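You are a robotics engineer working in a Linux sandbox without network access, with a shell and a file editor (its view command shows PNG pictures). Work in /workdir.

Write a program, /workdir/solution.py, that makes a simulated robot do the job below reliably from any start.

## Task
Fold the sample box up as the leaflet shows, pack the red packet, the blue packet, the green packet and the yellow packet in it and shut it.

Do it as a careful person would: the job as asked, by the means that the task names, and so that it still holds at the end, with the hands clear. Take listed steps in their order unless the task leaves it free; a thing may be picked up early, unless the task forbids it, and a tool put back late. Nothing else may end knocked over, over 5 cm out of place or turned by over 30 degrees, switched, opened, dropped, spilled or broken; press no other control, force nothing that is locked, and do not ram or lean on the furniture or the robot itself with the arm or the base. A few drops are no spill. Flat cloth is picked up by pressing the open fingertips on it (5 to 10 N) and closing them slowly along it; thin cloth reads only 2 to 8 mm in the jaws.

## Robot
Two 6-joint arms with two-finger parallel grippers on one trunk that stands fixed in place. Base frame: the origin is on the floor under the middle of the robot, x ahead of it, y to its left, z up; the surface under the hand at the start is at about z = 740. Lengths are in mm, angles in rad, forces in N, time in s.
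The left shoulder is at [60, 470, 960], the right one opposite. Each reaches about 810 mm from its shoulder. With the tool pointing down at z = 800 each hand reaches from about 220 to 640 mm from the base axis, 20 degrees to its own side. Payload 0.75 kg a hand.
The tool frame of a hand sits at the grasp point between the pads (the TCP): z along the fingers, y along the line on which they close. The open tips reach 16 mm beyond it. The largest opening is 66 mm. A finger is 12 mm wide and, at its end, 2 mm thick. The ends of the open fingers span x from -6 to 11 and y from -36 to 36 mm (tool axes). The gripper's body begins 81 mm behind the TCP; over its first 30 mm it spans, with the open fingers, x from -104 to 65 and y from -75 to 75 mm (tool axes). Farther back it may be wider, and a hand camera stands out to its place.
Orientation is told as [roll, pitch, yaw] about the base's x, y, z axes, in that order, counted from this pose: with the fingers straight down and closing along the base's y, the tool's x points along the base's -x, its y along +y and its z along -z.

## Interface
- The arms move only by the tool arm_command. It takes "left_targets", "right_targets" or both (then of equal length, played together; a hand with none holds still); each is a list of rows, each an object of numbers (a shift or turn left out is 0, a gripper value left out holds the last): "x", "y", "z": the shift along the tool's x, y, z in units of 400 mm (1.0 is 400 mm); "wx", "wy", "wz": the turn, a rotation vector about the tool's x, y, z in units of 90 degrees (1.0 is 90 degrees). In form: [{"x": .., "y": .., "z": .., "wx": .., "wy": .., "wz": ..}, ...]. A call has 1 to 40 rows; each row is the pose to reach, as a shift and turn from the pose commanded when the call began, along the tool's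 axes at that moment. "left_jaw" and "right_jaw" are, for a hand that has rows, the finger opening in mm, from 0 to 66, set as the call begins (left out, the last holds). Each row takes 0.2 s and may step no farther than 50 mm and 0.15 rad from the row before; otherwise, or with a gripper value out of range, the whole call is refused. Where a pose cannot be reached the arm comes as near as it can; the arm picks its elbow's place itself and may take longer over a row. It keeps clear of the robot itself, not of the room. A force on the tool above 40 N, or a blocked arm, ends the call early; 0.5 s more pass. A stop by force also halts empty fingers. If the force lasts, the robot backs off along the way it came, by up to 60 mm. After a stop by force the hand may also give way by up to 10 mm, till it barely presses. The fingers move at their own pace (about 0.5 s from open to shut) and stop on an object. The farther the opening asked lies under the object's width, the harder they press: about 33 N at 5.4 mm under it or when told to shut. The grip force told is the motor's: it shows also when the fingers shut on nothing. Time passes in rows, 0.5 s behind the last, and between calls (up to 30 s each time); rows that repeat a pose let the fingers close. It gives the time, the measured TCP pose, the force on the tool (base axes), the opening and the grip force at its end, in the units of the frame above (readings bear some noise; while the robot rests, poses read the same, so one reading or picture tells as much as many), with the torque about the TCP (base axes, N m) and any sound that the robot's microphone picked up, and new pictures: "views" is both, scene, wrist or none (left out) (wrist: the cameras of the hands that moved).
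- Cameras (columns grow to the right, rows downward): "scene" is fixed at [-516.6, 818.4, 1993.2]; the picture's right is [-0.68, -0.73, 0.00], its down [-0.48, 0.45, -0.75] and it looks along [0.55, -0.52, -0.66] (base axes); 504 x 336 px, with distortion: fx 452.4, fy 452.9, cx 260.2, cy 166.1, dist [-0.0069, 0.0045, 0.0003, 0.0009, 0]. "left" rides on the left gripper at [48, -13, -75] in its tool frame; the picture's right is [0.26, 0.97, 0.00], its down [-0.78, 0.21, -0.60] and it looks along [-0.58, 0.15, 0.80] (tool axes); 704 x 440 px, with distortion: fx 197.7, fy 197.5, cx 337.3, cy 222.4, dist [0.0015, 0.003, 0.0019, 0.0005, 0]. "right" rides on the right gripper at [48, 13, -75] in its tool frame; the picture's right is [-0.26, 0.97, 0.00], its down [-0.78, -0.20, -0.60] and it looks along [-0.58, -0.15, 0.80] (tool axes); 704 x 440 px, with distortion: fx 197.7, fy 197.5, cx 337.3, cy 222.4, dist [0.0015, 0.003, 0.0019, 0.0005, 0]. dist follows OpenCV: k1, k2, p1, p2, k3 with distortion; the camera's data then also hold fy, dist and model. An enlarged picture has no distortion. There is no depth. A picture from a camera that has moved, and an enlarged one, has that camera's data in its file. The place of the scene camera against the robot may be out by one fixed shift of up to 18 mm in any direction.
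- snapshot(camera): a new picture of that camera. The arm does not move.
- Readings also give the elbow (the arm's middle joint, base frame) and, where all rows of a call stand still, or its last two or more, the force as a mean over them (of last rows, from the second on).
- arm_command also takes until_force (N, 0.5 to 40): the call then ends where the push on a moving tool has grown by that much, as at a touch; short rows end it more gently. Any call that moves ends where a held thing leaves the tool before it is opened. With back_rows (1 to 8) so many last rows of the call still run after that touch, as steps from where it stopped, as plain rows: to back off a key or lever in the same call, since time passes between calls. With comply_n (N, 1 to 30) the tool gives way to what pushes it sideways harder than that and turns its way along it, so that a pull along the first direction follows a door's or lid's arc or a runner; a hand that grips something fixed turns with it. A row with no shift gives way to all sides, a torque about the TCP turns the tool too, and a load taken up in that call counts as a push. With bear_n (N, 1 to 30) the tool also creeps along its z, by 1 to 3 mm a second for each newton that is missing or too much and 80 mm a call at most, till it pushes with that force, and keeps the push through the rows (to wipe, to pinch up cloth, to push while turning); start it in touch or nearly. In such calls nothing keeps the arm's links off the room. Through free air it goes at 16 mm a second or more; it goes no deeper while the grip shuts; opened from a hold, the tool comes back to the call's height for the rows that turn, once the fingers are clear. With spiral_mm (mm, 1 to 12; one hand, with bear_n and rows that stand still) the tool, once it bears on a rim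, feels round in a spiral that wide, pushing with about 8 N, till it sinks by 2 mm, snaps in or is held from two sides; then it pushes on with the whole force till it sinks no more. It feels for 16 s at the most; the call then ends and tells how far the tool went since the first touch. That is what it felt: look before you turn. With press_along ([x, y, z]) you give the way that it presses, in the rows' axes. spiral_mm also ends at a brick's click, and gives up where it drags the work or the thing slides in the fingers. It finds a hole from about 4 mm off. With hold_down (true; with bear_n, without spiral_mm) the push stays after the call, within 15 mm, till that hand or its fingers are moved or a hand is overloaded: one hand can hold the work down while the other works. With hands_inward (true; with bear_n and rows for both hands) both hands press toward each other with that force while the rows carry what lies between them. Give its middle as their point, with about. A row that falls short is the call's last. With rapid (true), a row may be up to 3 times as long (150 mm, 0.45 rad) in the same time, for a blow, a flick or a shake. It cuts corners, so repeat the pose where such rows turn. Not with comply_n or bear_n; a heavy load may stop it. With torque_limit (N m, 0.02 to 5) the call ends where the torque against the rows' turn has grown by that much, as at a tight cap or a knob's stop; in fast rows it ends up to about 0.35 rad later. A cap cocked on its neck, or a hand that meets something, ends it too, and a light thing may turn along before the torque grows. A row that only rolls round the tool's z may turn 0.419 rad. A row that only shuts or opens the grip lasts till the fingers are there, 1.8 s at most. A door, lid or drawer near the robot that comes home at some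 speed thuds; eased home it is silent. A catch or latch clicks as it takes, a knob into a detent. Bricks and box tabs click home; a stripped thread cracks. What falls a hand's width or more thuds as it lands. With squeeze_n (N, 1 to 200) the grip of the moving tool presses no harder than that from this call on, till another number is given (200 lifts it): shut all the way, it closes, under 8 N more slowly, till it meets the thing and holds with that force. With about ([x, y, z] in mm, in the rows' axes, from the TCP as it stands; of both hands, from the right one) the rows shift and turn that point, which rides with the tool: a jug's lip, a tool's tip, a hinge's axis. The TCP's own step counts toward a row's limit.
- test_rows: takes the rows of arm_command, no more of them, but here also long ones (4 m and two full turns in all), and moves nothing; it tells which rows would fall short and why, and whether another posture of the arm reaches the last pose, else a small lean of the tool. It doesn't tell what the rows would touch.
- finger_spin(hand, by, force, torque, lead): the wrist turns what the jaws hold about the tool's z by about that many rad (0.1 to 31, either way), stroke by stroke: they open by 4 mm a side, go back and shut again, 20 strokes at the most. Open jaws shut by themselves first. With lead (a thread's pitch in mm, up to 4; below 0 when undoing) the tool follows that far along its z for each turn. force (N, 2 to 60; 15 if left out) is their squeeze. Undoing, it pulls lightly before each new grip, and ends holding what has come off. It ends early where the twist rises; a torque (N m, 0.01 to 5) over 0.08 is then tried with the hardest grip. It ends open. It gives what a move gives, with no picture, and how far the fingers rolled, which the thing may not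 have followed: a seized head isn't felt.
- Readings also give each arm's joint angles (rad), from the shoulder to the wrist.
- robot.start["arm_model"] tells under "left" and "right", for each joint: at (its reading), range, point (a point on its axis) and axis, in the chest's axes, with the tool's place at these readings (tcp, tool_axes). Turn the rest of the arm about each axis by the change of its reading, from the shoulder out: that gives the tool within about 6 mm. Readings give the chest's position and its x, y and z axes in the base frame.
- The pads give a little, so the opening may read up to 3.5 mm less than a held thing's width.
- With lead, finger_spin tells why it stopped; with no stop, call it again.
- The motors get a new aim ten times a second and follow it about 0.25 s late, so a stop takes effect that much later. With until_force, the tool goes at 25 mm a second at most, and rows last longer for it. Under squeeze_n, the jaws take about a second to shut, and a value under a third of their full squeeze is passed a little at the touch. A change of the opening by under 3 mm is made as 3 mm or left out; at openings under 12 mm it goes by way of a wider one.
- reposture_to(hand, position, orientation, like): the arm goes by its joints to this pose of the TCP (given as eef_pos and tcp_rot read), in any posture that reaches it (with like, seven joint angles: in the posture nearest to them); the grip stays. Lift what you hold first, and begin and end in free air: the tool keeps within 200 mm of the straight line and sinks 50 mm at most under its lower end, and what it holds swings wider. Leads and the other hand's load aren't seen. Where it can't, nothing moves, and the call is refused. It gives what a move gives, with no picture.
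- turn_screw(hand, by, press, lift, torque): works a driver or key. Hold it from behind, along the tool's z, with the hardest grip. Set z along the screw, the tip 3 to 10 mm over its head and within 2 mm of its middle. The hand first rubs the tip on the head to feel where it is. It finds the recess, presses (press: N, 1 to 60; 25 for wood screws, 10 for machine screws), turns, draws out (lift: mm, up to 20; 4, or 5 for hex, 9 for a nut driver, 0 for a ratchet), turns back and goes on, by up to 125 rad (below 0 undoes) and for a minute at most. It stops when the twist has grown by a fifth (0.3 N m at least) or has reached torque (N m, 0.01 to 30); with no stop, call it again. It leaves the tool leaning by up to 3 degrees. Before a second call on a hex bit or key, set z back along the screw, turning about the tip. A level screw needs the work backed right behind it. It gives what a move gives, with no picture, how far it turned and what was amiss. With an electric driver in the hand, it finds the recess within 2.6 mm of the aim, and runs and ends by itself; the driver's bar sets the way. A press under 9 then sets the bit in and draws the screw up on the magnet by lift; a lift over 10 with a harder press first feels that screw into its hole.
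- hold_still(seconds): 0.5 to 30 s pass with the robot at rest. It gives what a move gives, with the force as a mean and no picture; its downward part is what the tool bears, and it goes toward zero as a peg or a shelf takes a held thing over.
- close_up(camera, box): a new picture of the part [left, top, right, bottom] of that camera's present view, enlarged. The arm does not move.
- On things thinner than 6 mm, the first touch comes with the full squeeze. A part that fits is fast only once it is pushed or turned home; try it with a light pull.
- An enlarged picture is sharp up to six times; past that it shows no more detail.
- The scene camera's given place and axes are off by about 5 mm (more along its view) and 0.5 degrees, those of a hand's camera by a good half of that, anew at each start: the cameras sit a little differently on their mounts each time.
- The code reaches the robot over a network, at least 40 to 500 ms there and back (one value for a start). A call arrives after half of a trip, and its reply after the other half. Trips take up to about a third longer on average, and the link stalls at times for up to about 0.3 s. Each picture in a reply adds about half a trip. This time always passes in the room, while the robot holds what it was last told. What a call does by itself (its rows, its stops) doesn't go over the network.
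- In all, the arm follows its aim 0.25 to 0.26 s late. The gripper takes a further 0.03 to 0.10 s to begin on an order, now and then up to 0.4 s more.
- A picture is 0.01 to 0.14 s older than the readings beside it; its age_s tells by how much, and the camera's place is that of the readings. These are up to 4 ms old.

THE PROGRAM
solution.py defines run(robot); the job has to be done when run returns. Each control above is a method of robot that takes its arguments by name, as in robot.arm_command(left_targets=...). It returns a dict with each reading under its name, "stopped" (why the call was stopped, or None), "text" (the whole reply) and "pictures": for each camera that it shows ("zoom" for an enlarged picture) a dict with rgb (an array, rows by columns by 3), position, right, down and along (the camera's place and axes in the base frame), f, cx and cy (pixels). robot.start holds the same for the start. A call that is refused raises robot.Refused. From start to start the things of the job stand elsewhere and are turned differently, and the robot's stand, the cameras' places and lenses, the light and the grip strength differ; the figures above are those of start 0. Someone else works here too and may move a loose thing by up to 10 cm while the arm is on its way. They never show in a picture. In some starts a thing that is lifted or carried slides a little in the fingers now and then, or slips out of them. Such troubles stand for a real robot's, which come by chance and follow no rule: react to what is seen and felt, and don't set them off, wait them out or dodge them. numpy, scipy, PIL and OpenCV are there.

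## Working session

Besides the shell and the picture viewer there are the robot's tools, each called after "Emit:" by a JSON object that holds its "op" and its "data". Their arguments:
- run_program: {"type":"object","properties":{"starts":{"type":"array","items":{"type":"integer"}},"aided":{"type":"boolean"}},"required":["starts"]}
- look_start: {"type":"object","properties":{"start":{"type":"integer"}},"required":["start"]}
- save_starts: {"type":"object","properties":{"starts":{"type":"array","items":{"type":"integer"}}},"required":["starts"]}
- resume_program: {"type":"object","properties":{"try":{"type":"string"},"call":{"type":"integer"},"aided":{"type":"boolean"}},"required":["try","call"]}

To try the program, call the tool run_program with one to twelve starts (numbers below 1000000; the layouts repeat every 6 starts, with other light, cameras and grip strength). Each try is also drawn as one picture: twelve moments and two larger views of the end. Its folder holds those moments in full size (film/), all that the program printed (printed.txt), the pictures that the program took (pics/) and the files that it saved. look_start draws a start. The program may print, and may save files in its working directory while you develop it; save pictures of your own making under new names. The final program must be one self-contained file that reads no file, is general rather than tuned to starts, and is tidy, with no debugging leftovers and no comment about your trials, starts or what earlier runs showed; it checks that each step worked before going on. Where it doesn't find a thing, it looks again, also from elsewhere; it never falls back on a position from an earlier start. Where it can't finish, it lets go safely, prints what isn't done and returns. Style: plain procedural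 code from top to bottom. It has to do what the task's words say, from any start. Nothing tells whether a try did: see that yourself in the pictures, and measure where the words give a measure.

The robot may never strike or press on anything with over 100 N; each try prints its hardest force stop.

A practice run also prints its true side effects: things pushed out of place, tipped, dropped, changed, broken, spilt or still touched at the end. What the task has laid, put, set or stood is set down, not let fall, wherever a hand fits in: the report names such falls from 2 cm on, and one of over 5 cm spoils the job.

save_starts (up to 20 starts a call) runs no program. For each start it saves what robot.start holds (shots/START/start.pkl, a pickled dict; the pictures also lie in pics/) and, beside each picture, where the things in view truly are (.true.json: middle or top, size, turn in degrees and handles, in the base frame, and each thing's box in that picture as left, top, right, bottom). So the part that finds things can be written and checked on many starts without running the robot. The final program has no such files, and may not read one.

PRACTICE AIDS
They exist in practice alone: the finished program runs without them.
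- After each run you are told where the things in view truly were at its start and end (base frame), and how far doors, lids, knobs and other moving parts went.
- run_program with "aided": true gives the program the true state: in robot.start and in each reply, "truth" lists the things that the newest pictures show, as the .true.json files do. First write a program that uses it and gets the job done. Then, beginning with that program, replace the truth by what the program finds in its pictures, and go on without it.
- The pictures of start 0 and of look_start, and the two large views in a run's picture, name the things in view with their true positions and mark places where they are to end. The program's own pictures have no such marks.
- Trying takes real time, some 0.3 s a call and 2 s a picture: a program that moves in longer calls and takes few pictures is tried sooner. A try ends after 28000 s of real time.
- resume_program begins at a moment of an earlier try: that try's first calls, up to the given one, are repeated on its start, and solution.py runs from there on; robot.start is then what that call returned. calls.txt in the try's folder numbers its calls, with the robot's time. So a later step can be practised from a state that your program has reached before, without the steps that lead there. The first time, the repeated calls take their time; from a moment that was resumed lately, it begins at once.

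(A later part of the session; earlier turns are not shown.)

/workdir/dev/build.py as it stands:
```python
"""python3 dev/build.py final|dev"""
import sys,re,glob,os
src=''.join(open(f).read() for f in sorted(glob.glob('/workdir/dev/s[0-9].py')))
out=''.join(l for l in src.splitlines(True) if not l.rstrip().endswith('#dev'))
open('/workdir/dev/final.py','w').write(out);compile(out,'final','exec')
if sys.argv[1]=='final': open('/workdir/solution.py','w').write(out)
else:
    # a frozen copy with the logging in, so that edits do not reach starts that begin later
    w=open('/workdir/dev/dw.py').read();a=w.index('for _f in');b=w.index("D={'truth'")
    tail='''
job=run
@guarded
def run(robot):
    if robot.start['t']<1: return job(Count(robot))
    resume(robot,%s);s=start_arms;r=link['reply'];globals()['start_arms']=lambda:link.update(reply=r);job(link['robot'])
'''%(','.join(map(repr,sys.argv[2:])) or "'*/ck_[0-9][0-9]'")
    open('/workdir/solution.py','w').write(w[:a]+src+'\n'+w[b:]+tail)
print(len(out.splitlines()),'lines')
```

```bash
cd /workdir && cat dev/s4.py
```

```text
# ---------------------------------------------------------------- pushing panels with a finger

def slant(along, over, flip):
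    """Tool axes that lean along the box and over it, with the fingers closing along it."""
    pointing, closing = between(DOWN, np.array([0, 1, 0]), along), between(np.array([0, 1, 0]), -DOWN, along)
    return rz(box["place"][2]) @ ry(-rad(over)) @ tool((0, 0, 0), pointing, flip * closing)[:3, :3]


def touch(name, angles, axes, spot, face=-1, jaw=0, side=0):
    """The pose that lays one finger (side 0: both, shut) on a spot of a panel, and the way that it pushes."""
    frame, depth = panel_frames(angles)[name], np.arange(0, 56, 2.5)
    inward, end = -face * frame[:3, 2], np.array([3.3, side * jaw / 2, 1])
    finger = np.array([(x, y, 1 - d) for d in depth for x in (-2.5 - 0.2 * d, 9 + 0.1 * d)
                       for y in ((side * jaw / 2, side * (jaw / 2 + 2 + 0.36 * d)) if side else (-2 - 0.36 * d, 2 + 0.36 * d))])
    offsets = (finger - end) @ axes.T
    meets = on_panel(name, offsets @ frame[:3, :2] + spot) | (finger[:, 2] == 1)
    return pose(axes, moved(frame, (*spot, face * HALF)) - inward * (offsets[meets] @ inward).max() - axes @ end), inward


def hold_floor(h, spots, clear_of):
    """Pins the floor of the box to the table, clear of the poses that the other hand will take."""
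    around = np.vstack([obstacles()] + [hand_points(p, 6) for p in clear_of])

    def stance(spot, along, over, flip):
        return touch("floor", {}, slant(MIRROR[h] * along, over, flip), spot, face=1)[0]

    style = choose(lambda spot, along, over, flip: spots.index(spot) / 5 + (abs(along - 20) + abs(over)) / 60 + risk(
        h, [stance(spot, along, over, flip)], 0, around), spots, (10, 20, 28, 35), (-10, 0, 10, 20), (1, -1))
    set_down(h, stance(*style), 0)
    press(h, 22 * DOWN)
    state("  hold", h)  #dev


def fold_ears(h, wall):
    """Sweeps the two ears at the front or the back inwards, while the other hand holds the box."""
    other, y, top = HANDS[h == "left"], 1 if wall == "back" else -1, 138

    def sweep(name, axes, angles):
        side, spot = PANELS[name][0], (118.5 if "far" in name else -118.5, 122.5 * y)
        yields = box["angle"][side] + np.interp(angles, (0, 20, 90, 135), (0, 4, 0, -4))
        return [list(x) for x in zip(*[touch(name, {name: a, side: b}, axes, spot) for a, b in zip(angles, yields)])]

    def plan(name):
        around = obstacles([name])
        return slant(*choose(lambda along, over, flip: (abs(abs(along) - 35) + abs(over)) / 20 + risk(
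            h, sweep(name, slant(along, over, flip), np.linspace(-16, top, 5))[0], 0, around),
            range(-25 * y, -50 * y, -5 * y), (-8, 0, 8, 16), (1, -1)))

    for _ in range(3):
        axes = {n: plan(n) for n in (f"near {wall} ear", f"far {wall} ear") if box["angle"].get(n, 0) < 45}
        if not axes:
            return
        hold_floor(other, [(0, -20 * y), (0, -50 * y)], [p for n in axes for p in sweep(n, axes[n], (0, 60, top))[0]])
        for name in axes:
            path, inward = sweep(name, axes[name], [-16, *range(0, top, 10), top])
            travel(h, shift(z=55) @ path[0], jaw=0)
            go(h, path[0], step=12, free=True)
            state("  at", h)  #dev
            go(h, path[1:], push=1.5 * np.array(inward[1:]), step=8)
            wait(8)
            state("  pushed", h)  #dev
            go(h, sweep(name, axes[name], np.linspace(top, 0.42 * top, 6))[0], push=np.zeros(3))
            lift_off(h)
            box["angle"][name] = 0.6 * top
        lift_off(other, 80)
        look(*axes)
    raise RuntimeError(f"the {wall} ears would not stay in")


# ---------------------------------------------------------------- the front wall

FRONT = ["front", "top", "inner"]
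LATCHED = {"front": 90, "top": 82, "inner": 98, "near side": 89, "far side": 89, "near front ear": 90, "far front ear": 90}
SPRUNG = {"top": 50, "inner": 40, "near side": 84, "far side": 84}
ROLL_X = -40


def fork(angle, over, flip, short=0):
    """The lower of two open fingers under the edge of the raised front."""
    knee = min(angle, 7)
    axes = slant(np.clip(105 - angle - 2 * knee, 15, 36), over, flip)
    return touch("inner", {"front": angle, "top": knee, "inner": knee}, axes, (-55, -173 - short), jaw=32, side=-flip)


def straddle(angles, axes, flip, reach, jaw=None):
    """The leading fingertip on the inner wall and the other one on the front wall."""
    frames, spot = panel_frames(angles), (ROLL_X, -138 - reach)
    if jaw is None:
        depth = moved(inv(frames["front"]) @ frames["inner"], (*spot, -HALF))[2] + HALF
        jaw = min(66, abs(depth / (frames["front"][:3, 2] @ axes[:, 1])))
    return touch("inner", angles, axes, spot, jaw=jaw, side=flip)


def curl(front, rolled, over, flip, jaw=None):
    angles = {"front": front, "top": min(0.6 * rolled, 90), "inner": max(0.4 * rolled, rolled - 90)}
    return straddle(angles, slant(np.clip(180 - front - rolled / 2, 0, 45), over, flip), flip, 33, jaw)


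def lift_front(grip, over, flip):
    """The left hand tilts the box by its wall, so that the right can get a finger under the front and raise it."""
    def entry(short):
        p = fork(0, over, flip, short)[0]
        return shift(z=TABLE + 3 - moved(p, (3.3, -18 * flip, 1))[2]) @ p

    travel("right", shift(z=25) @ entry(28), jaw=32)
    go("right", entry(28), step=10, free=True)
    point, axis, _, _ = crease("far side")
    go("left", turn(axis, -9.5, point) @ aim("left"), push=-DOWN, step=8)
    state("  tilted")  #dev
    go("right", entry(0), step=8)
    go("right", *fork(5, over, flip), step=8)
    go("left", grip(box["angle"]["near side"]), step=8)
    go("left", grip(91), push=18 * DOWN, step=8, rest=1)
    state("  lowered")  #dev
    path, inward = zip(*[fork(a, over, flip) for a in range(10, 91, 5)])
    go("right", list(path), push=3.5 * np.array(inward))
    wait(4)
    state("  lifted", "right")  #dev
    go("right", list(path[-2:8:-1]), push=np.zeros(3))
    go("right", aim("right") @ shift(z=-40), step=15, free=True)


def crease_top(over, flip):
    """Bends the inner wall over while the front wall leans back, so that it lands on the ears and doesn't push them in."""
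    rising = [curl(a, 0, over, flip, 14)[0] for a in np.linspace(box["angle"]["front"] - 8, 80, 6)]
    travel("right", shift(*box_frame()[:3, 1] * -40) @ rising[0], jaw=14)
    go("right", rising[0], free=True)
    go("right", rising[1:])
    go("right", curl(86, 0, over, flip, 60)[0], jaw=60, rest=1)
    box["angle"].update(SPRUNG)
    path, inward = zip(*[curl(np.interp(a, (40, 105), (90, 77)), a, over, flip, 60) for a in range(10, 111, 10)])
    go("right", list(path), push=4.5 * np.array(inward), rest=10)
    state("  creased", "right")  #dev


def roll_over(over, flip):
    """Curls the inner wall over the ears and down into the box, with the lower finger holding the front wall up."""
    def prop(angles):
        return [touch("front", {"front": a}, slant(45, over, flip), (ROLL_X, -117.5), jaw=50, side=-flip)[0] for a in angles]

    if box["angle"].get("top", 0) < 20:
        crease_top(over, flip)
    else:
        rising = prop(np.linspace(box["angle"]["front"] - 8, 70, 4))
        travel("right", shift(*box_frame()[:3, 1] * -40) @ rising[0], jaw=50)
        go("right", rising[0], free=True)
        go("right", rising[1:])
    path, inward = zip(*[curl(90, a, over, flip, 50) for a in range(70, 111, 10)])
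    closing = [straddle({"front": 90, "top": 80, "inner": 40 + 2 * k}, slant(40 - k, over, flip), flip, 34 + 0.3 * k)[0]
               for k in range(0, 21, 5)]
    for _ in range(4):
        go("right", prop([74]), push=np.zeros(3), jaw=50, step=10, rest=1)
        state("  backed", "right")  #dev
        go("right", prop([80, 86, 91]), push=3 * box_frame()[:3, 1], rest=1)
        state("  propped", "right")  #dev
        go("right", list(path), push=4.5 * np.array(inward) + 3 * box_frame()[:3, 1], rest=1)
        state("  over", "right")  #dev
        go("right", closing, push=2 * DOWN, jaw=0, rate=0.13, rest=1, squeeze_n=10)
        state("  squeezed", "right")  #dev
        if width("right") < 43:
            return
        go("right", path[-1], push=np.zeros(3), jaw=50, rest=1)
    raise RuntimeError("the front wall would not roll over the ears")


def latch(over, flip):
    """Squeezes the inner wall against the front wall, rocking the hand, until the tabs click into their slots."""
    def pinch(along, jaw):
        return pose(slant(along, over, flip), in_box(ROLL_X, jaw / 2 - 83, 12)) @ shift(-3.3)

    def tipped_back(along):
        return pose(slant(-along, over, flip), in_box(ROLL_X, -73.7, 12)) @ shift(-3.3, -flip * between(4.6, 20, along))

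    jaw = width("right")
    for stroke in range(14):
        if jaw > 11:
            go("right", pinch(0, jaw + 4), push=np.zeros(3), jaw=jaw + 4, rest=1)
            go("right", [pinch(3 * k, max(9, jaw + 3 - 3 * k)) for k in range(1, 5)], jaw=0, rest=1, squeeze_n=200)
        else:  # gripped at a tilt and then tipped the other way, the fingers draw the inner wall down
            go("right", [pinch(0, 16), pinch(16, 16)], push=np.zeros(3), jaw=22, rest=1)
            set_jaw("right", 0, squeeze_n=200)
        state("  rolled", "right")  #dev
        go("right", [pinch(5, width("right")), pinch(-5 if jaw < 20 else 0, max(9, width("right") - 3))], rest=2)
        state("  level", "right")  #dev
        jaw = width("right")
        if jaw <= 11 and link["clicks"] < 2:
            path = [p for p in map(tipped_back, (5, 10, 14)) if joints_for("right", p) is not None]
            go("right", path, push=min(10 + 2 * stroke, 22) * DOWN, rest=6)
            state("  tipped", "right")  #dev
        if link["clicks"] >= 2:
            box["angle"].update(LATCHED)
        if link["clicks"] >= 2 or stroke > 3 and jaw > 22:
            break
    go("right", pinch(0, jaw), push=np.zeros(3), jaw=jaw + 22, rest=2)
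    lift_off("right", 80)


def roll_front():
    """Raises the front wall and rolls it over the ears, while the left hand holds the box by its near wall."""
    around = obstacles(["near side"] + FRONT)

    def poses(over, flip):
        return [fork(90, over, flip)[0], curl(90, 90, over, flip)[0], curl(90, 180, over, flip)[0]]

    style = choose(lambda *s: s[0] / 10 + risk("right", [fork(5, *s)[0], fork(45, *s)[0]] + poses(*s), 32, around),
                   (0, 5, 10), (1, -1))
    around = np.vstack([around] + [hand_points(p, 32) for p in poses(*style)])
    angle = box["angle"]["near side"]

    def wall(along, lean, flip):
        """Leaning fingers take the wall farther from its end, so as to miss the ear."""
        return across("near side", along + 0.7 * lean, lean, flip)

    at = wall(*choose(lambda along, lean, flip: (abs(along) + abs(lean)) / 50 + risk(
        "left", [wall(along, lean, flip)(a, 22) for a in (angle, 91)], 3, around),
        (-5, 15, 35, 55), (0, -10, -20, -30), (1, -1)))
    take_wall("left", at(angle, 22), 28)
    if box["angle"].get("front", 0) < 35:
        lift_front(lambda a: at(a, 22), *style)
        box["angle"].update({"front": 50, "near side": 91})
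        look("front", hands=["right"])
    else:
        go("left", at(91, 22), push=18 * DOWN, step=8, rest=1)
    if box["angle"]["front"] < 35:
        raise RuntimeError("the front wall would not rise")
    link["clicks"] = 0
    roll_over(*style)
    latch(*style)
    park("right")
    go("left", at(89, 22), push=np.zeros(3))
    leave_wall("left")
    look("front")


def lock_front():
    if box["angle"].get("front", 0) < 82:
        roll_front()
    if box["angle"]["front"] < 82:
        box["angle"].update(SPRUNG)
        raise RuntimeError("the tabs of the front wall did not catch")
    box["angle"].update(LATCHED)


# ---------------------------------------------------------------- the lid

def raise_lid():
    """Bends the back wall up by a wing of the lid, while the right hand holds the box."""
    around, (point, axis, _, _) = obstacles(with_children("back")), crease("back")

    def grip(name, along, lean, flip):
        return across(name, along, lean, flip)(box["angle"][name] + 4, 20)

    def cost(name, along, lean, flip, top):
        p = grip(name, along, lean, flip)
        half, full = turn(axis, top / 2 - start, point) @ p, turn(axis, top - start, point) @ p
        return (85 - top) / 15 + abs(lean) / 100 + max(
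            risk("left", [p, p @ shift(z=-45)], 36, obstacles([name])), risk("left", [half, full], 3, around),
            risk("left", [half @ shift(z=-45)], 36, around))

    start = box["angle"].get("back", 0)
    *style, top = choose(cost, ("near wing", "far wing"), (198, 222), (-40, -30, 30, 40), (1, -1), (85, 75, 65))
    held = grip(*style)

    def swing(a, b, count):
        return [turn(axis, x - start, point) @ held for x in np.linspace(a, b, count + 1)[1:]]

    hold_floor("right", [(40, -20), (0, -20), (60, -35), (-40, -30)], swing(start, top, 2))
    take_wall("left", held)
    go("left", swing(start, top, 11), step=14)
    wait(8)
    state("  raised")  #dev
    go("left", swing(top, 0.52 * top, 5), step=14)
    leave_wall("left")
    box["angle"]["back"] = 0.45 * top
    park("left")
    lift_off("right", 80)
    look("back", "lid")
    if box["angle"]["back"] < 20 or box["angle"]["back"] + box["angle"]["lid"] < 27:
        raise RuntimeError("the lid would not stay up")
```

```bash
cd /workdir && cat dev/s5.py
```

```text
# ---------------------------------------------------------------- the packets

LOOKOUTS = (("right", 400, -280), ("right", 530, -280), ("right", 450, -50), ("left", 450, 100), ("right", 450, -450))
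SLOTS = [(43, 33), (-43, 33), (43, -24), (-43, -24)]


def look_down(h, x, y):
    park(HANDS[h == "left"])
    travel(h, camera_at(h, np.array([x - 70, y, TABLE + 320]), np.array([x, y, TABLE])), jaw=6)
    return take_view(h)


def survey(colours):
    """Finds packets, looking from one place after another until each has been seen well."""
    seen = {colour: [] for colour in colours}
    for h, x, y in LOOKOUTS:
        view = look_down(h, x, y)
        keep([view], ("packets",))  #dev
        for colour in colours:
            seen[colour] += filter(None, [find_packet(colour, view)])
        if all(any(p["match"] > 0.5 for p in found) for found in seen.values()):
            break
    for colour in colours:
        packets[colour] = max(seen[colour], key=lambda p: p["match"], default=None) or find_packet(colour, take_view("scene"))
        if not packets[colour]:
            del packets[colour]
            raise RuntimeError(f"the {colour} packet is nowhere to be seen")
        show_packet(colour, f"survey {h} {x} {y}")  #dev


def confirm(h, colour):
    """Looks down at a packet between the open fingers; tells whether it lies where it was thought to."""
    view, expected = take_view(h), packets[colour]["pose"]
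    keep([view], ("packets",))  #dev
    seen = find_packet(colour, view)
    if not seen or seen["match"] < 0.2:
        survey([colour])
        return False
    seen["pose"] = min((seen["pose"] @ pose(rz(a)) for a in (0, np.pi)), key=lambda p: abs(diff(p, expected)[5]))
    packets[colour] = seen
    show_packet(colour, "confirm")  #dev
    return seen["match"] > 0.45 and norm(diff(seen["pose"], expected) * np.repeat([1, 50], 3)) < 12


def clearance(colour, place):
    """The gap between a packet, were it at a place, and the nearest other packet."""
    def gap(a, b):
        local = moved(inv(a) @ b, PACKET_CORNERS)[:, :2]
        return (np.maximum(local.min(0), -local.max(0)) - PACKET[:2] / 2).max()

    return min([max(gap(place, p["pose"]), gap(p["pose"], place)) for c, p in packets.items() if c != colour], default=99)


def is_packed(colour, margin=0):
    corners = moved(inv(box_frame()) @ packets[colour]["pose"], PACKET_CORNERS)
    return (np.abs(corners[:, :2] - (0, 4)) - margin < (94, 72)).all()


def draw_nearer(colour, distance):
    """Pushes a packet towards the right arm with shut fingers."""
    at = packets[colour]["pose"]
    along = at[:3, :2].T @ outward("right", at[:3, 3])
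    axis = np.abs(along).argmax()
    behind = at[:3, axis] * np.sign(along[axis])
    face = at[:3, 3] + behind * PACKET[axis] / 2 - 9 * DOWN

    def path(h, lean, flip):
        return [tool(p, between(DOWN, outward(h, p), lean), flip * behind) @ shift(-3.3)
                for p in np.linspace(face + 17 * behind, face + (8 - distance) * behind, 6)]

    around = obstacles()
    h, *style = choose(lambda h, lean, flip: lean / 30 + risk(h, path(h, lean, flip), 0, around),
                       HANDS, range(0, 50, 7), (1, -1))
    park(HANDS[h == "left"])
    travel(h, shift(z=40) @ path(h, *style)[0], jaw=0)
    go(h, path(h, *style)[0], step=10, free=True)
    go(h, path(h, *style)[1:], step=12)
    state("  raked", h)  #dev
    lift_off(h)
    survey([colour])


def move_packet(colour, goal):
    """Picks a packet up across its width, sets it down at the goal and looks where it has got to."""
    def grip(lean, flip):
        return tool((8 * np.sin(rad(lean)), 0, 11), between(DOWN, np.array([1, 0, 0]), lean), (0, flip, 0)) @ shift(-3.3)

    def cost(h, lean, flip, half_turn):
        ends = packets[colour]["pose"], goal @ pose(rz(half_turn))
        take, leave = (end @ grip(lean, flip) for end in ends)
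        poses = [take, leave] + [shift(z=72) @ blend(take, leave, part) for part in np.linspace(0, 1, 7)]
        return risk(h, poses, 60, around) + abs(lean) / 20 + diff(*ends)[5] ** 2 / 4 + (h == "left")

    around, options = obstacles(), (HANDS, (0, -10, 10, -20, 20, -28, 28), (1, -1), (0, np.pi))
    beyond = norm((packets[colour]["pose"][:3, 3] - SHOULDER["right"])[:2]) - 570
    if beyond > 20 and not is_packed(colour, 30) and min(itertools.starmap(cost, itertools.product(*options))) > 6:
        return draw_nearer(colour, min(beyond + 20, 130))
    h, *style, half_turn = choose(cost, *options)
    park(HANDS[h == "left"])
    travel(h, shift(z=55) @ packets[colour]["pose"] @ grip(*style), jaw=66)
    if not confirm(h, colour):
        return
    take, leave = packets[colour]["pose"] @ grip(*style), goal @ pose(rz(half_turn)) @ grip(*style)
    go(h, [shift(z=40) @ take, take], step=12, rest=1, free=True)
    set_jaw(h, 30, squeeze_n=7)
    state("  grip", h)  #dev
    leave = shift(z=tip(h)[2, 3] - take[2, 3]) @ leave
    for target in (shift(z=72) @ take, shift(z=72) @ leave, shift(z=10) @ leave, shift(z=-1) @ leave):
        arms[h]["laden"] = 41 < width(h) < 53
        if not arms[h]["laden"]:
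            set_jaw(h, 60)
            lift_off(h)
            return survey([colour])
        go(h, target, step=np.clip(norm(diff(target, aim(h))[:3]) / 3, 4, 20), rest=1)
        state("  carry", h)  #dev
    arms[h]["laden"] = False
    set_jaw(h, width(h) + 7)
    lift_off(h, 62)
    set_jaw(h, 66)
    packets[colour]["pose"] = goal
    confirm(h, colour)


def in_the_way(place):
    """Whether a packet at a place would lie where the box is folded."""
    x, y, _ = moved(place, PACKET_CORNERS).T
    return (y > np.select([x < 415, x < 535], [-195, -160], -88)).any()


def free_place(colour, view):
    """The nearest place on the cloth that has room for a packet, or None."""
    ground = np.array(list(itertools.product(np.linspace(-33, 33, 7), np.linspace(-20, 20, 5), [0])))
    for x, y in itertools.product(range(400, 641, 5), range(-115, -420, -5)):
        place = shift(x, y, TABLE + 1)
        if in_the_way(shift(-6, 6) @ place) or clearance(colour, place) < 16:
            continue
        if (sample(view["tone"], project(view, moved(place, ground))[0]) < 0).mean() > 0.95:
            return place
    return None


def clear_table():
    """Moves packets that lie where the box will be folded to free places at the right, as far as there is room."""
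    survey(COLOURS)
    for _ in range(16):
        colour = next((c for c in COLOURS if in_the_way(packets[c]["pose"])), None)
        place = free_place(colour, look_down("right", 540, -220)) if colour else None
        if place is None:
            return
        move_packet(colour, place)


def pack():
    """Lays the packets in the box, and looks whether they are all there."""
    places = SLOTS + list(itertools.product((50, -50, 0), range(48, -41, -4)))
    survey(COLOURS)
    for _ in range(24):
        colour = next(itertools.filterfalse(is_packed, COLOURS), None)
        if colour:
            goals = [box_frame() @ shift(x, y, HALF) for x, y in places]
            move_packet(colour, max(goals, key=lambda g: min(clearance(colour, g), 5)))
            continue
        view = look("back", "lid")[-1]
        seen = {c: find_packet(c, view) for c in COLOURS}
        astray = [c for c, p in seen.items() if not p or norm(diff(p["pose"], packets[c]["pose"])[:2]) > 40]
        if astray:
            survey(astray)
        if all(map(is_packed, COLOURS)):
            return
    raise RuntimeError("the packets would not all go into the box")


# ---------------------------------------------------------------- shutting the box

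SHUT_X = -10


def lid_angle():
    """How far the lid has come over: 0 when it lies flat, 180 when it is shut."""
    return box["angle"]["back"] + box["angle"]["lid"]


def brace_front():
    """Sets the right fingers astride the front wall: they hold the box, and the upper one is a ramp for the tuck."""
    def stance(over, flip, jaw=12):
        return pose(slant(30, over, flip), in_box(SHUT_X, -83.5, 46)) @ shift(-3.3, flip * jaw / 2, -1)

    style = choose(lambda over, flip: over / 10 + risk("right", [stance(over, flip, 24)], 24), (0, 5, 10), (1, -1))
    backwards = box_frame()[:3, 1]
    travel("right", shift(*backwards * -25) @ stance(*style, 24), jaw=24)
    # The lower finger nudges the box, so that the upper one comes down flush with the inside of the wall.
    box["place"] = box["place"] + 4 * backwards
    go("right", stance(*style, 24), step=6, rest=1, free=True, squeeze_n=200)
    state(" nudged", "right")  #dev
    go("right", stance(*style), jaw=12, rest=2)
    state(" astride", "right")  #dev
    go("right", stance(*style), push=5 * DOWN)
    press("right", 14 * DOWN + 3 * backwards)
    state(" horn", "right")  #dev
    slip = diff(tip("right"), stance(*style))[:3]
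    if norm(slip) > 18:
        raise RuntimeError("the fingers missed the front wall")
    box["place"] = box["place"] + slip * (0.7, 0.7, 0)


def pusher(angle, style):
    """The pose of the left hand that has the lid at an angle, and the way that it pushes."""
    lid = box["angle"]["lid"]
    share, spot = 0.15 if lid < 8 else 0.35, np.interp(angle, (60, 125), (270, 245))
    if lid > 45:  # a lid that is already bent far is pushed at its crease, so that the back wall rises first
        share, spot = 0.15, np.interp(angle, (148, 154), (150, 245))
    bent = max(angle - 90, lid + (angle - lid_angle()) * share)
    return touch("lid", {"back": angle - bent, "lid": bent}, slant(*style), (SHUT_X, spot))


def push_lid(angles, style):
    """Returns the angle that the lid has come to."""
    path, inward = zip(*[pusher(a, style) for a in angles])
    pushes = np.interp(angles, (90, 100, 155, 165), (1.8, 3, 3, 6))[:, None] * inward
    go("left", list(path), push=pushes, step=14, rest=1)
    state(f" {angles[-1]:.0f}")  #dev
    return angles[-1] - diff(aim("left"), tip("left"))[:3] @ inward[-1] / 2


def tuck_in(style):
    """Eases the tuck down the ramp of the right finger, backing off a little where it sticks."""
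    for patience in (6, 9):
        for end in (149, 155, 160, *range(164, 181, 2)):
            reached = push_lid([end - 2, end], style)
            if reached > 169:
                return
            if reached < end - patience:
                break
        push_lid(np.linspace(end, min(reached, 154) - 6, 4), style)
    raise RuntimeError("the lid met an obstacle")


def press_home(style):
    """Presses the lid down until its flaps stand on the floor, and lets go."""
    home = pusher(180, style)[0]
    for force in (4, 8, 11, 14, 17):
        go("left", home, push=force * DOWN, step=6, rest=2)
        state(f" home {force}", "left")  #dev
        if tip("left")[2, 3] < home[2, 3] - 6:
            break
    wait(12)
    # Only friction holds the lid, so the finger eases off towards the front and keeps the tuck against the wall.
    forwards = -box_frame()[:3, 1]
    for ahead, up, part in ((6, 0, 0.6), (10, 0, 0.3), (14, 0, 0), (22, 12, 0)):
        go("left", shift(*ahead * forwards - up * DOWN) @ home, push=part * force * DOWN, step=1.5)
        state(f" ease {ahead}", "left")  #dev
    lift_off("left", 70)


def shut():
    """Pushes the lid over with a finger of the left hand, so that the wings and the tuck slide into the box."""
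    tucked, around = lid_angle() > 164, obstacles(with_children("back"))
    if not tucked:
        brace_front()
        if lid_angle() > 110:
            look("back", "lid", hands=["left"])
    start = lid_angle() - 8
    style = choose(lambda *s: (abs(s[0] + 45) + s[1]) / 20 + risk(
        "left", [pusher(a, s)[0] for a in np.linspace(start, 180, 6)], 0, around), (-35, -45, -52), (0, 10, 20), (1, -1))
    first = pusher(start, style)[0]
    travel("left", shift(*box_frame()[:3, 1] * 30) @ first, jaw=0)
    go("left", first, free=True)
    if not tucked:
        push_lid(np.linspace(start, max(start, 143), 16), style)
        tuck_in(style)
        go("right", aim("right"), push=np.zeros(3))
        go("right", aim("right") @ shift(z=-40), step=10, free=True)
        state(" horn out")  #dev
    press_home(style)
    box["angle"].update(back=89, lid=92)
    views = look("back", "lid")
    if lid_angle() > 160:  # a small gap shows only from low down
        travel("left", camera_at("left", in_box(0, 250, 180), in_box(0, -20, 50)))
        views.append(take_view("left"))
        keep(views, ("back", "lid"))  #dev
        refit(views, ("back", "lid"))
        compare("low", mismatch(views))  #dev
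        park("left")
    if lid_angle() < 174:
        raise RuntimeError("the lid did not stay shut")


# ---------------------------------------------------------------- the job

def let_go():
    """Sets down a packet that is in the fingers, opens them and draws both hands back."""
    for h in HANDS[::-1]:
        arms[h]["q"] = joints(h)
        if arms[h].pop("laden", False):
            send({h: [shift(z=TABLE + 12 - tip(h)[2, 3]) @ command(h)]}, until_force=8)
        if tip(h)[2, 3] < TABLE + 230:
            go(h, tip(h), push=np.zeros(3), jaw=width(h) + 20, rest=2)
            ways = [shift(z=up) @ aim(h) @ shift(z=-back) for up, back in ((15, 45), (0, 45), (40, 0))]
            go(h, min(ways, key=lambda p: strain(h, p, 30) == np.inf), step=12)


def attempt(step, place, loose, *arguments):
    """Does a step with the box at a place. After a mishap it lets go, looks at the box and begins the step anew."""
    for retry in range(4):
        try:
            if retry:
                let_go()
                if arms["right"]["sightings"]:
                    look(*loose)
            if place is not None:
                carry(place)
            step(*arguments)
            return True
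        except (RuntimeError, link["robot"].Refused) as mishap:
            print(f"{step.__name__}: {mishap}")
            log("MISHAP", step.__name__, mishap, f"c{D['calls']}")  #dev
            state("  mishap")  #dev
    return False


def run(robot):
    link.update(robot=robot, reply=robot.start)
    start_arms()
    # Where the box has to lie for the arms to reach it from the sides that each step needs.
    for_sides, for_front, for_wings, for_lid, for_packing = (np.array([x, y, rad(yaw)]) for x, y, yaw in (
        (415, 120, 22), (418, 45, 0), (472, 0, 15), (420, 20, 0), (410, -25, 15)))
    steps = [
        ("find the blank", find_blank, None, []),
        ("clear a place for it", clear_table, None, []),
        ("lay it within reach", lay_blank, None, [], for_sides),
        ("fold up the far side", stand_up, None, ["far side"], "far side", 139, for_sides),
        ("fold up the near side", stand_up, None, ["near side"], "near side", 139, for_sides),
        ("fold in the front ears", fold_ears, for_front, ["near front ear", "far front ear"], "right", "front"),
        ("fold in the back ears", fold_ears, for_front, ["near back ear", "far back ear"], "left", "back"),
        ("roll the front wall", lock_front, for_front, ["front"]),
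        ("crease the far wing", stand_up, for_wings, ["far wing"], "far wing", 147, for_wings),
        ("crease the near wing", stand_up, for_wings, ["near wing"], "near wing", 147, for_wings),
        ("crease the tuck", stand_up, for_wings, ["tuck"], "tuck", 143, for_wings),
        ("raise the lid", raise_lid, for_lid, ["back", "lid"]),
        ("pack the packets", pack, for_packing, ["back", "lid"]),
        ("shut the box", shut, for_packing, ["back", "lid"]),
    ]
    for i, (_, *step) in enumerate(steps):
        if i < D.get("step", 0): continue  #dev
        D["step"] = i; log("=== STEP", i, steps[i][0]); checkpoint(f"{i:02d}")  #dev
        if not attempt(*step):
            print("Not done:", "; ".join(s[0] for s in steps[i:]))
            log("NOT DONE", steps[i][0])  #dev
            attempt(let_go, None, [])
            return
    print("The box is folded, packed and shut.")
    log("DONE")  #dev
```

```bash
cd /workdir && cat dev/s3.py; cat dev/dw.py; cat dev/o.sh
```

```text
# ---------------------------------------------------------------- planning

def hand_parts(jaw):
    """Boxes round the gripper's body, its camera and its finger carriers, in the fingertips' frame."""
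    body, carriers = 52 + 0.35 * jaw, jaw / 2 + 34
    return np.array([[[-104, -body, -230], [65, body, -97]], [[22, -36, -115], [72, 36, -76]],
                     [[-16, -carriers, -97], [16, carriers, -60]]])


def hand_points(p, jaw):
    grid = np.array(list(itertools.product(np.linspace(0, 1, 5), np.linspace(0, 1, 4), np.linspace(0, 1, 3))))
    fingers = [(3, s * jaw / 2, -d) for s in (-1, 1) for d in (0, 30)]
    return moved(p, np.vstack([low + grid * (high - low) for low, high in hand_parts(jaw)] + [fingers]))


BODY = np.array(list(itertools.product((-104, 65), (-1, 1), (-97, -127))) + [(0, 0, -216)])


def strain(h, p, jaw):
    """How near a pose is to the limits of the arm, to the table and to the robot's platform."""
    q, body = joints_for(h, p), moved(p, BODY * (1, 52 + 0.35 * jaw, 1))
    if q is None:
        return np.inf
    spare, ahead = np.minimum(q - LOWEST, HIGHEST - q).min(), body[body[:, 2] < 860, 0].min(initial=999)
    if q[2] < 0.55 or q[4] < 0.22 or abs(q[3]) > 2.4 or spare < 0.06 or body[:, 2].min() < TABLE + 8 or ahead < 178:
        return np.inf
    return np.maximum([3 - 3 * q[2], 2.5 - 5 * q[4], 1 - 5 * spare, abs(q[3]) - 1.5, (200 - ahead) / 30], 0).sum()


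def risk(h, poses, jaw, points=np.zeros((0, 3))):
    """The worst strain, or nearness to the given points, over some poses."""
    worst, parts = 0, hand_parts(jaw)
    for p in poses:
        worst = max(worst, strain(h, p, jaw))
        if worst == np.inf:
            break
        local = moved(inv(p), points)
        gap = np.maximum(parts[:, :1] - local, local - parts[:, 1:]).max(-1).min(initial=99)
        worst = max(worst, (max(0, 22 - gap) / 10) ** 2)
    return worst


def choose(cost, *options):
    """The cheapest combination of options."""
    best = min(itertools.product(*options), key=lambda o: cost(*o))
    log("  choose", cost.__qualname__.split(".")[0], best, round(cost(*best), 1))  #dev
    if cost(*best) > 12:
        raise RuntimeError("there is no room for the hand")
    return best


def towards(goal, count):
    """Motions that take the box from its place to another one."""
    here = box["place"]
    return [box_frame(here + (goal - here) * part) @ inv(box_frame()) for part in np.linspace(0, 1, count)]


def distance_to(goal):
    return norm((goal - box["place"]) * (1, 1, 200))


def set_down(h, target, jaw):
    travel(h, shift(z=25) @ target, jaw)
    go(h, shift(z=6) @ target, step=10, free=True)
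    go(h, target, step=3)


# ---------------------------------------------------------------- moving the box

def drag_blank(goal):
    """Slides the flat blank to a place with the fingertips of both hands."""
    spots = {"left": ((-40, 220), (-70, 170), (40, 180)), "right": ((-40, -107), (-75, -160), (40, -107))}
    force = 15

    def stance(h, spot, lean):
        away = outward(h, in_box(*spot))
        return tool(in_box(*spot), between(DOWN, away, lean), np.cross(away, DOWN)) @ shift(-9)

    for _ in range(4):
        if distance_to(goal) < 14:
            return
        paths = {}
        for h in HANDS:
            start = stance(h, *choose(lambda spot, lean: lean / 30 + spots[h].index(spot) / 4 + risk(
                h, [m @ stance(h, spot, lean) for m in towards(goal, 3)], 12), spots[h], range(5, 46, 5)))
            paths[h] = [m @ start for m in towards(goal, int(distance_to(goal) / 10) + 3)]
            set_down(h, start, 12)
            press(h, force * DOWN)
        headings = {h: np.diff([p[:3, 3] for p in paths[h]], axis=0) for h in HANDS}
        go_together({h: paths[h][1:] for h in HANDS},
                    {h: [force * (DOWN + 0.4 * d / norm(d)) for d in headings[h]] for h in HANDS}, rest=1)
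        state("dragged")  #dev
        box["place"] = goal
        go_together({h: [tip(h)] for h in HANDS}, {h: [6 * DOWN] for h in HANDS})
        for h in HANDS:
            lift_off(h)
        look()
    raise RuntimeError("the blank would not slide to the working place")


def lay_blank(goal):
    far = distance_to(goal) > 140
    drag_blank(goal)
    if far:
        calibrate()
        D.pop("off", None)  #dev
        look()


def across(name, along, lean, flip):
    """Tool poses round a crease: by the angle of the fingers, their distance from it and an outward offset."""
    point, axis, out, up = crease(name, along)

    def at(angle, reach, offset=0):
        radial, normal = between(out, up, angle), between(out, up, angle - 90)
        return tool(point + radial * reach + normal * offset, between(-radial, axis, lean), flip * normal) @ shift(-3)

    return at


def follow_pinch(h, name):
    """A pinched flap lies between the fingers, so they tell how far the box has shifted."""
    point, _, out, _ = crease(name)
    p = tip(h)
    box["place"] = box["place"] + np.r_[out[:2] * (p[:3, 1] @ (p[:3, 3] - point)) / (p[:3, 1] @ out), 0]


def take_wall(h, grip, squeeze=20):
    travel(h, grip @ shift(z=-50), jaw=36)
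    go(h, grip, step=12, free=True)
    set_jaw(h, 0, squeeze_n=squeeze)
    state("  wall", h)  #dev
    if not 0.3 < width(h) < 8:
        raise RuntimeError("the fingers missed the wall")


def leave_wall(h):
    set_jaw(h, 36)
    go(h, aim(h) @ shift(z=-50), push=np.zeros(3), step=15, free=True)


def carry(goal):
    """Slides the box to a place by its near wall."""
    name = "near side"
    for _ in range(3):
        if distance_to(goal) < 14:
            return
        angle, around = min(box["angle"][name], 87.5), obstacles([name])

        def cost(h, along, lean, flip):
            p = across(name, along, lean, flip)(angle, 25)
            return abs(lean) / 20 + abs(along) / 100 + max(
                risk(h, [p, p @ shift(z=-45)], 36, around), risk(h, [m @ p for m in towards(goal, 3)], 36))

        h, *style = choose(cost, HANDS, (0, -35, 35), (0, -10, 10, -20, 20), (1, -1))
        take_wall(h, across(name, *style)(angle, 25))
        follow_pinch(h, name)
        go(h, [m @ aim(h) for m in towards(goal, int(distance_to(goal) / 12) + 2)[1:]], rest=1)
        box["place"] = goal
        leave_wall(h)
        look()
    raise RuntimeError("the box would not slide to the working place")


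# ---------------------------------------------------------------- folding flaps that lie flat

FLAPS = {"side": (50.0, (-55, -25, 0, 25, 55)), "wing": (42.0, (198, 222, 246)), "tuck": (41.5, (-60, -30, 0, 30, 60))}


def prise_up(name, squeeze):
    """Presses one fingertip beside the crease and tips the hand over it, so the other lifts the flap's edge."""
    length, places = FLAPS[name[-4:]]
    angle, around = rad(box["angle"].get(name, 0)), obstacles(with_children(name))

    def arc(along, flip, jaw):
        at = across(name, along, 0, flip)
        foot = np.sqrt(min(jaw, 63) ** 2 - (length * np.sin(angle)) ** 2) - length * np.cos(angle)
        return lambda a: at(90 + a, between(HALF, foot, a) + 1, jaw / 2 + 0.3 + between(-foot, HALF, a))

    h, along, flip, top = choose(lambda h, along, flip, top: (54 - top) / 12 + risk(
        h, [arc(along, flip, 66)(a) for a in (0, top / 2, top)], 60, around), HANDS, places, (1, -1), (54, 48, 42))
    set_down(h, arc(along, flip, 66)(-2.4), 66)
    press(h, 12 * DOWN)
    set_jaw(h, 44, squeeze_n=5)
    state("  squeeze", h)  #dev
    at = arc(along, flip, max(width(h), length))
    go(h, at(0), push=30 * DOWN, rate=0.04)
    go(h, at(2), rate=0.02, squeeze_n=squeeze)
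    state(f"  N{squeeze}", h)  #dev
    go(h, [at(a) for a in np.linspace(6, top, 12)], rate=0.08)
    state("  top", h)  #dev
    if link["reply"][h + "_grip_force"] > 3:
        wait(6)
    go(h, [at(a) for a in np.linspace(top, top - 15, 4)], push=12 * DOWN)
    set_jaw(h, 66)
    go(h, shift(z=40) @ at(top - 15), push=np.zeros(3), step=12)


def overbend(name, wanted, place):
    """Takes a raised flap between the fingers and bends it far past upright, as card springs back."""
    length, places = FLAPS[name[-4:]]
    angle, around = box["angle"][name], obstacles(with_children(name))

    def grip(steeper):
        """Distance from the crease, offset and opening for fingers that stand steeper than the flap."""
        d, plane = rad(steeper), rad(angle + steeper)
        edge = length * np.sin(d) + HALF * np.cos(d)
        reach = max(18 * np.cos(d), (HALF + (edge + 8) * np.cos(plane)) / np.sin(plane),
                    (16 + 0.75 * edge / np.tan(plane)) * (steeper < 40))
        face = reach * np.tan(d) - HALF / np.cos(d)
        return reach, (edge + face) / 2, abs(edge - face)

    def plan(h, along, lean, flip, steeper):
        flat, plane = steeper < 40, angle + steeper
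        if plane < 55 or flat and angle < 34:
            return np.inf, angle
        reach, offset, jaw = grip(steeper)
        at, (point, axis, _, _) = across(name, along, lean, flip), crease(name)
        worst = risk(h, [at(plane, reach, offset), shift(z=20) @ at(plane, reach + 45, offset)], 66, around)
        held, start = (at(plane, 22), plane) if flat else (at(plane, reach, offset), angle)
        end, slide = start, towards(place, 2)[flat]
        while end < wanted and worst < np.inf:
            p = slide @ turn(axis, min(end + 8, wanted) - start, point) @ held
            further = risk(h, [p], 3 if flat else jaw, moved(slide, around))
            if further > 4:
                break
            end, worst = min(end + 8, wanted), max(worst, further)
        return worst + (wanted - end) / (5 if flat else 12) + abs(lean) / 40 + steeper / 30, end

    style = choose(lambda *o: plan(*o)[0], HANDS, places[::2], (0, -12, 12), (1, -1), (0, 10, 20, 27, 34, 44, 50))
    h, steeper, end = style[0], style[-1], plan(*style)[1]
    flat, plane, at = steeper < 40, angle + steeper, across(name, *style[1:4])
    reach, offset, jaw = grip(steeper)
    wide = 0 if flat else 6
    travel(h, shift(z=20) @ at(plane, reach + 45, offset + wide), jaw + 29)
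    go(h, at(plane, reach + 30, offset + wide), step=15, free=True)
    if not flat:
        go(h, at(plane, reach + 3, offset + wide), step=8)
        set_jaw(h, jaw + 14)
    go(h, at(plane, reach, offset), step=7)
    state("  around", h)  #dev
    set_jaw(h, 0 if flat else jaw - 12, squeeze_n=20 if flat else 12)
    state("  grip", h)  #dev
    held, start = aim(h), angle
    if flat:
        follow_pinch(h, name)
        point, axis, _, _ = crease(name)
        start = np.clip(90, plane, end)
        upright = turn(axis, start - plane, point) @ tip(h)
        go(h, [turn(axis, (start - plane) / 2, point) @ tip(h)]
           + [m @ upright for m in towards(place, int(distance_to(place) / 10) + 2)], push=2 * DOWN)
        held, box["place"] = aim(h), place
    point, axis, _, _ = crease(name)

    def swing(a, b):
        return [turn(axis, x - start, point) @ held for x in np.linspace(a, b, int(abs(b - a) / 5) + 2)[1:]]

    go(h, swing(start, end), push=2 * DOWN)
    wait(10 if end > 120 else 4)
    state(f"  held {end:.0f}", h)  #dev
    back = swing(end, max(0.6 * end + 2, 60 if flat else start))
    go(h, list(itertools.takewhile(lambda p: strain(h, p, 30) < np.inf, back)) or back[:1], rest=1)
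    set_jaw(h, width(h) + 26)
    go(h, shift(z=10) @ aim(h) @ shift(z=-45), push=np.zeros(3), step=12)
    return end


def stand_up(name, wanted, place):
    """Folds a side, a wing or the tuck until it stands nearly upright by itself."""
    squeezes = itertools.cycle((10.5, 12, 9, 13.5))
    for _ in range(12):
        before, bent = box["angle"].get(name, 0), 0
        if before < 15:
            prise_up(name, next(squeezes))
        else:
            bent = overbend(name, wanted, place)
        look(name)
        log(name, f"{before:.0f} -> {box['angle'][name]:.0f}")  #dev
        if box["angle"][name] > 70 and (bent > wanted - 5 or before > 70):
            return
    raise RuntimeError(f"the {name} would not stand up")
"""development wrapper: the final-style code plus logging against the truth"""
import glob,os,pickle,builtins,time,traceback
import numpy as np
np.set_printoptions(precision=1,suppress=True,linewidth=220)
for _f in sorted(glob.glob('/workdir/dev/s[0-9].py')):
    exec(compile(open(_f).read(),_f,'exec'),globals())
D={'truth':{},'calls':0,'shown':{},'n':0,'t0':time.time()}
TN={'near side':'left side','far side':'right side','near front ear':'left front ear','far front ear':'right front ear','near back ear':'left back ear','far back ear':'right back ear','front':'front wall','top':'wall top','inner':'inner wall','back':'back wall','lid':'lid','tuck':'lid flap','near wing':'left lid wing','far wing':'right lid wing'}
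SN={n:(''.join(w[0] for w in n.split()) if ' ' in n else n) for n in TN}
def log(*a): builtins.print(*a,file=open('out.txt','a')) if 'runs' in os.getcwd() else builtins.print(*a)
def note(r):
    for t in r.get('truth',[]) or []: D['truth'][t['name']]=dict(t,call=D['calls'])
    return r
class Count:
    def __init__(s,r): s.r=r;s.start=note(r.start);s.Refused=r.Refused
    def __getattr__(s,k):
        def f(**kw):
            D['calls']+=1;return note(getattr(s.r,k)(**kw))
        return f
def tang(): return {k:D['truth']['sample box '+v]['now'] for k,v in TN.items() if 'sample box '+v in D['truth']}
def tplace():
    b=D['truth']['sample box'];return np.array([*b['centre'][:2],rad(b['yaw'])])
def see(): box['place']=tplace()+D.get('off',0);box['angle'].update(tang())
def _f(v,n=0): return ','.join(f'{x:.{n}f}' for x in v)
def _box():
    if 'sample box' not in D['truth']: return ''
    b=D['truth']['sample box'];now=tang();ch={k:v for k,v in now.items() if abs(v-D['shown'].get(k,0))>0.7};D['shown'].update(ch)
    return ' '.join(f'{SN[k]}={v:.0f}' for k,v in ch.items())+' box '+_f([*b['centre'][:2],b['yaw']])+(f" z{b['centre'][2]:.0f} tilt{b['tilt']}" if b['tilt'] or b['centre'][2]>742 else '')
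def state(tag,*hs):
    L=link['reply'];B=box_frame()[:3,:3].T
    log(tag,_box(),*[f"{g[0]}: e {_f(B@diff(tip(g),aim(g))[:3])} F {_f(B@L[g+'_force'])} w{L[g+'_width']:.0f}/{L[g+'_grip_force']:.0f}" for g in hs or HANDS],f"t{L['t']:.0f}",*[l for l in L['text'].split('\n') if 'heard' in l])
def compare(tag,*more):
    if 'off' in D and 'sample box' in D['truth']: return compare2(tag,*more)
    if 'sample box' in D['truth'] and tag=='look': D['off']=box['place']-tplace();log('offset',D['off']*[1,1,57.3])
    compare2(tag,*more)
def compare2(tag,*more):
    if 'sample box' not in D['truth']: return log(tag,_f(box['place']*[1,1,57.3]),*[np.round(m,2) for m in more],' '.join(f'{SN[k]}={v:.0f}' for k,v in box['angle'].items() if abs(v)>2),f"c{D['calls']}")
    e={k:box['angle'].get(k,0)-v for k,v in tang().items()}
    log(tag,'err',_f((box['place']-tplace()-D.get('off',0))*[1,1,57.3],1),' '.join(f'{SN[k]}{v:+.0f}' for k,v in e.items() if abs(v)>1.5),'|',*[np.round(m,2) for m in more],'|',_box(),f"c{D['calls']} t{link['reply']['t']:.0f} r{time.time()-D['t0']:.0f} cpu{time.process_time():.0f}")
def keep(views,tag):
    pickle.dump(dict(views=[(v['picture'],v['camera']) for v in views],tag=tag,box={'place':box['place'].copy(),'angle':dict(box['angle'])},truth=D['truth'],packets=packets,hands={h:(tip(h),width(h)) for h in HANDS}),open(f"k{D['calls']:04d}.pkl",'wb'))
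def checkpoint(name):
    pickle.dump((arms,box,packets,{k:v for k,v in D.items() if k!='t0'},link['reply']),open(f'ck_{name}.pkl','wb'));log('checkpoint',name,'call',D['calls'],f"t{link['reply']['t']:.0f}")
def begin(robot):
    link['robot']=Count(robot);link['reply']=robot.start;start_arms()
def restore(robot,path):
    a,b,p,d,r=pickle.load(open(path,'rb'));arms.update(a);box.update(b);packets.update(p);D.update(d);D['n']=0
    link['robot']=Count(robot);link['reply']=robot.start if 'left_eef_pos' in robot.start else r
def shot(name,at=(0,0,20),half=170,cam='scene'):
    from PIL import Image
    v=D.get('scene') if cam=='scene' else None
    if v is None:
        v=take_view(cam);v={'picture':{k:x for k,x in v['picture'].items() if k!='rgb'},'camera':v['camera'],'shape':v['tone'].shape}
        if cam=='scene': D['scene']=v
    (u,w),Y=project(v,in_box(*at));s=half*v['picture']['f']/Y[2];H,W=v['shape']
    z=call('close_up',camera=cam,box=[int(b) for b in(max(0,u-1.5*s),max(0,w-s),min(W,u+1.5*s),min(H,w+s))])['pictures']['zoom']
    D['n']+=1;im=z['rgb'].astype(float);im=np.clip(im*110/np.median(im),0,255).astype(np.uint8)
    cv2.putText(im,str(name),(5,20),0,0.6,(255,255,0),2);Image.fromarray(im).save(f"v{D['n']:03d}.png")
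def guarded(f):
    def run(robot):
        try: f(robot)
        except Exception: log(traceback.format_exc()[-900:])
    return run
def show_packet(c,tag):
    p=packets[c];t=D['truth'].get(c+' packet');yaw=np.degrees(np.arctan2(p['pose'][1,0],p['pose'][0,0]))
    s=f"  {tag} {c} at {_f([*p['pose'][:2,3],yaw])} match {p['match']:.2f}"
    if t: s+=f" err {_f([*(p['pose'][:2,3]-t['centre'][:2]-np.array(D.get('off',np.zeros(3)))[:2]),(yaw-t['yaw']+90)%180-90],1)} z{t['centre'][2]:.0f} age{D['calls']-t['call']}"
    log(s,f"c{D['calls']}")
def resume(robot,*paths):
    ts={p:pickle.load(open(p,'rb'))[4]['t'] for p in [f for q in paths for f in glob.glob('/workdir/runs/'+q+'.pkl')]}
    p=min(ts,key=lambda p:abs(ts[p]-robot.start['t']));log('resume',p,round(ts[p]-robot.start['t'],1));restore(robot,p)
def P(x,y,a): return np.array([x,y,rad(a)])
# usage: o.sh [width] [run-prefix] [grep]
if [ -n "$2" ]; then ds=$(ls -d /workdir/runs/$2*); else ds=$(ls -d /workdir/runs/* | tail -1); fi
for d in $ds; do echo "== $(basename $d)"; grep -E -- "${3:-.}" $d/out.txt | cut -c1-${1:-170}; done
```

```bash
cd /workdir && python3 dev/build.py dev
```

```text
1692 lines
```

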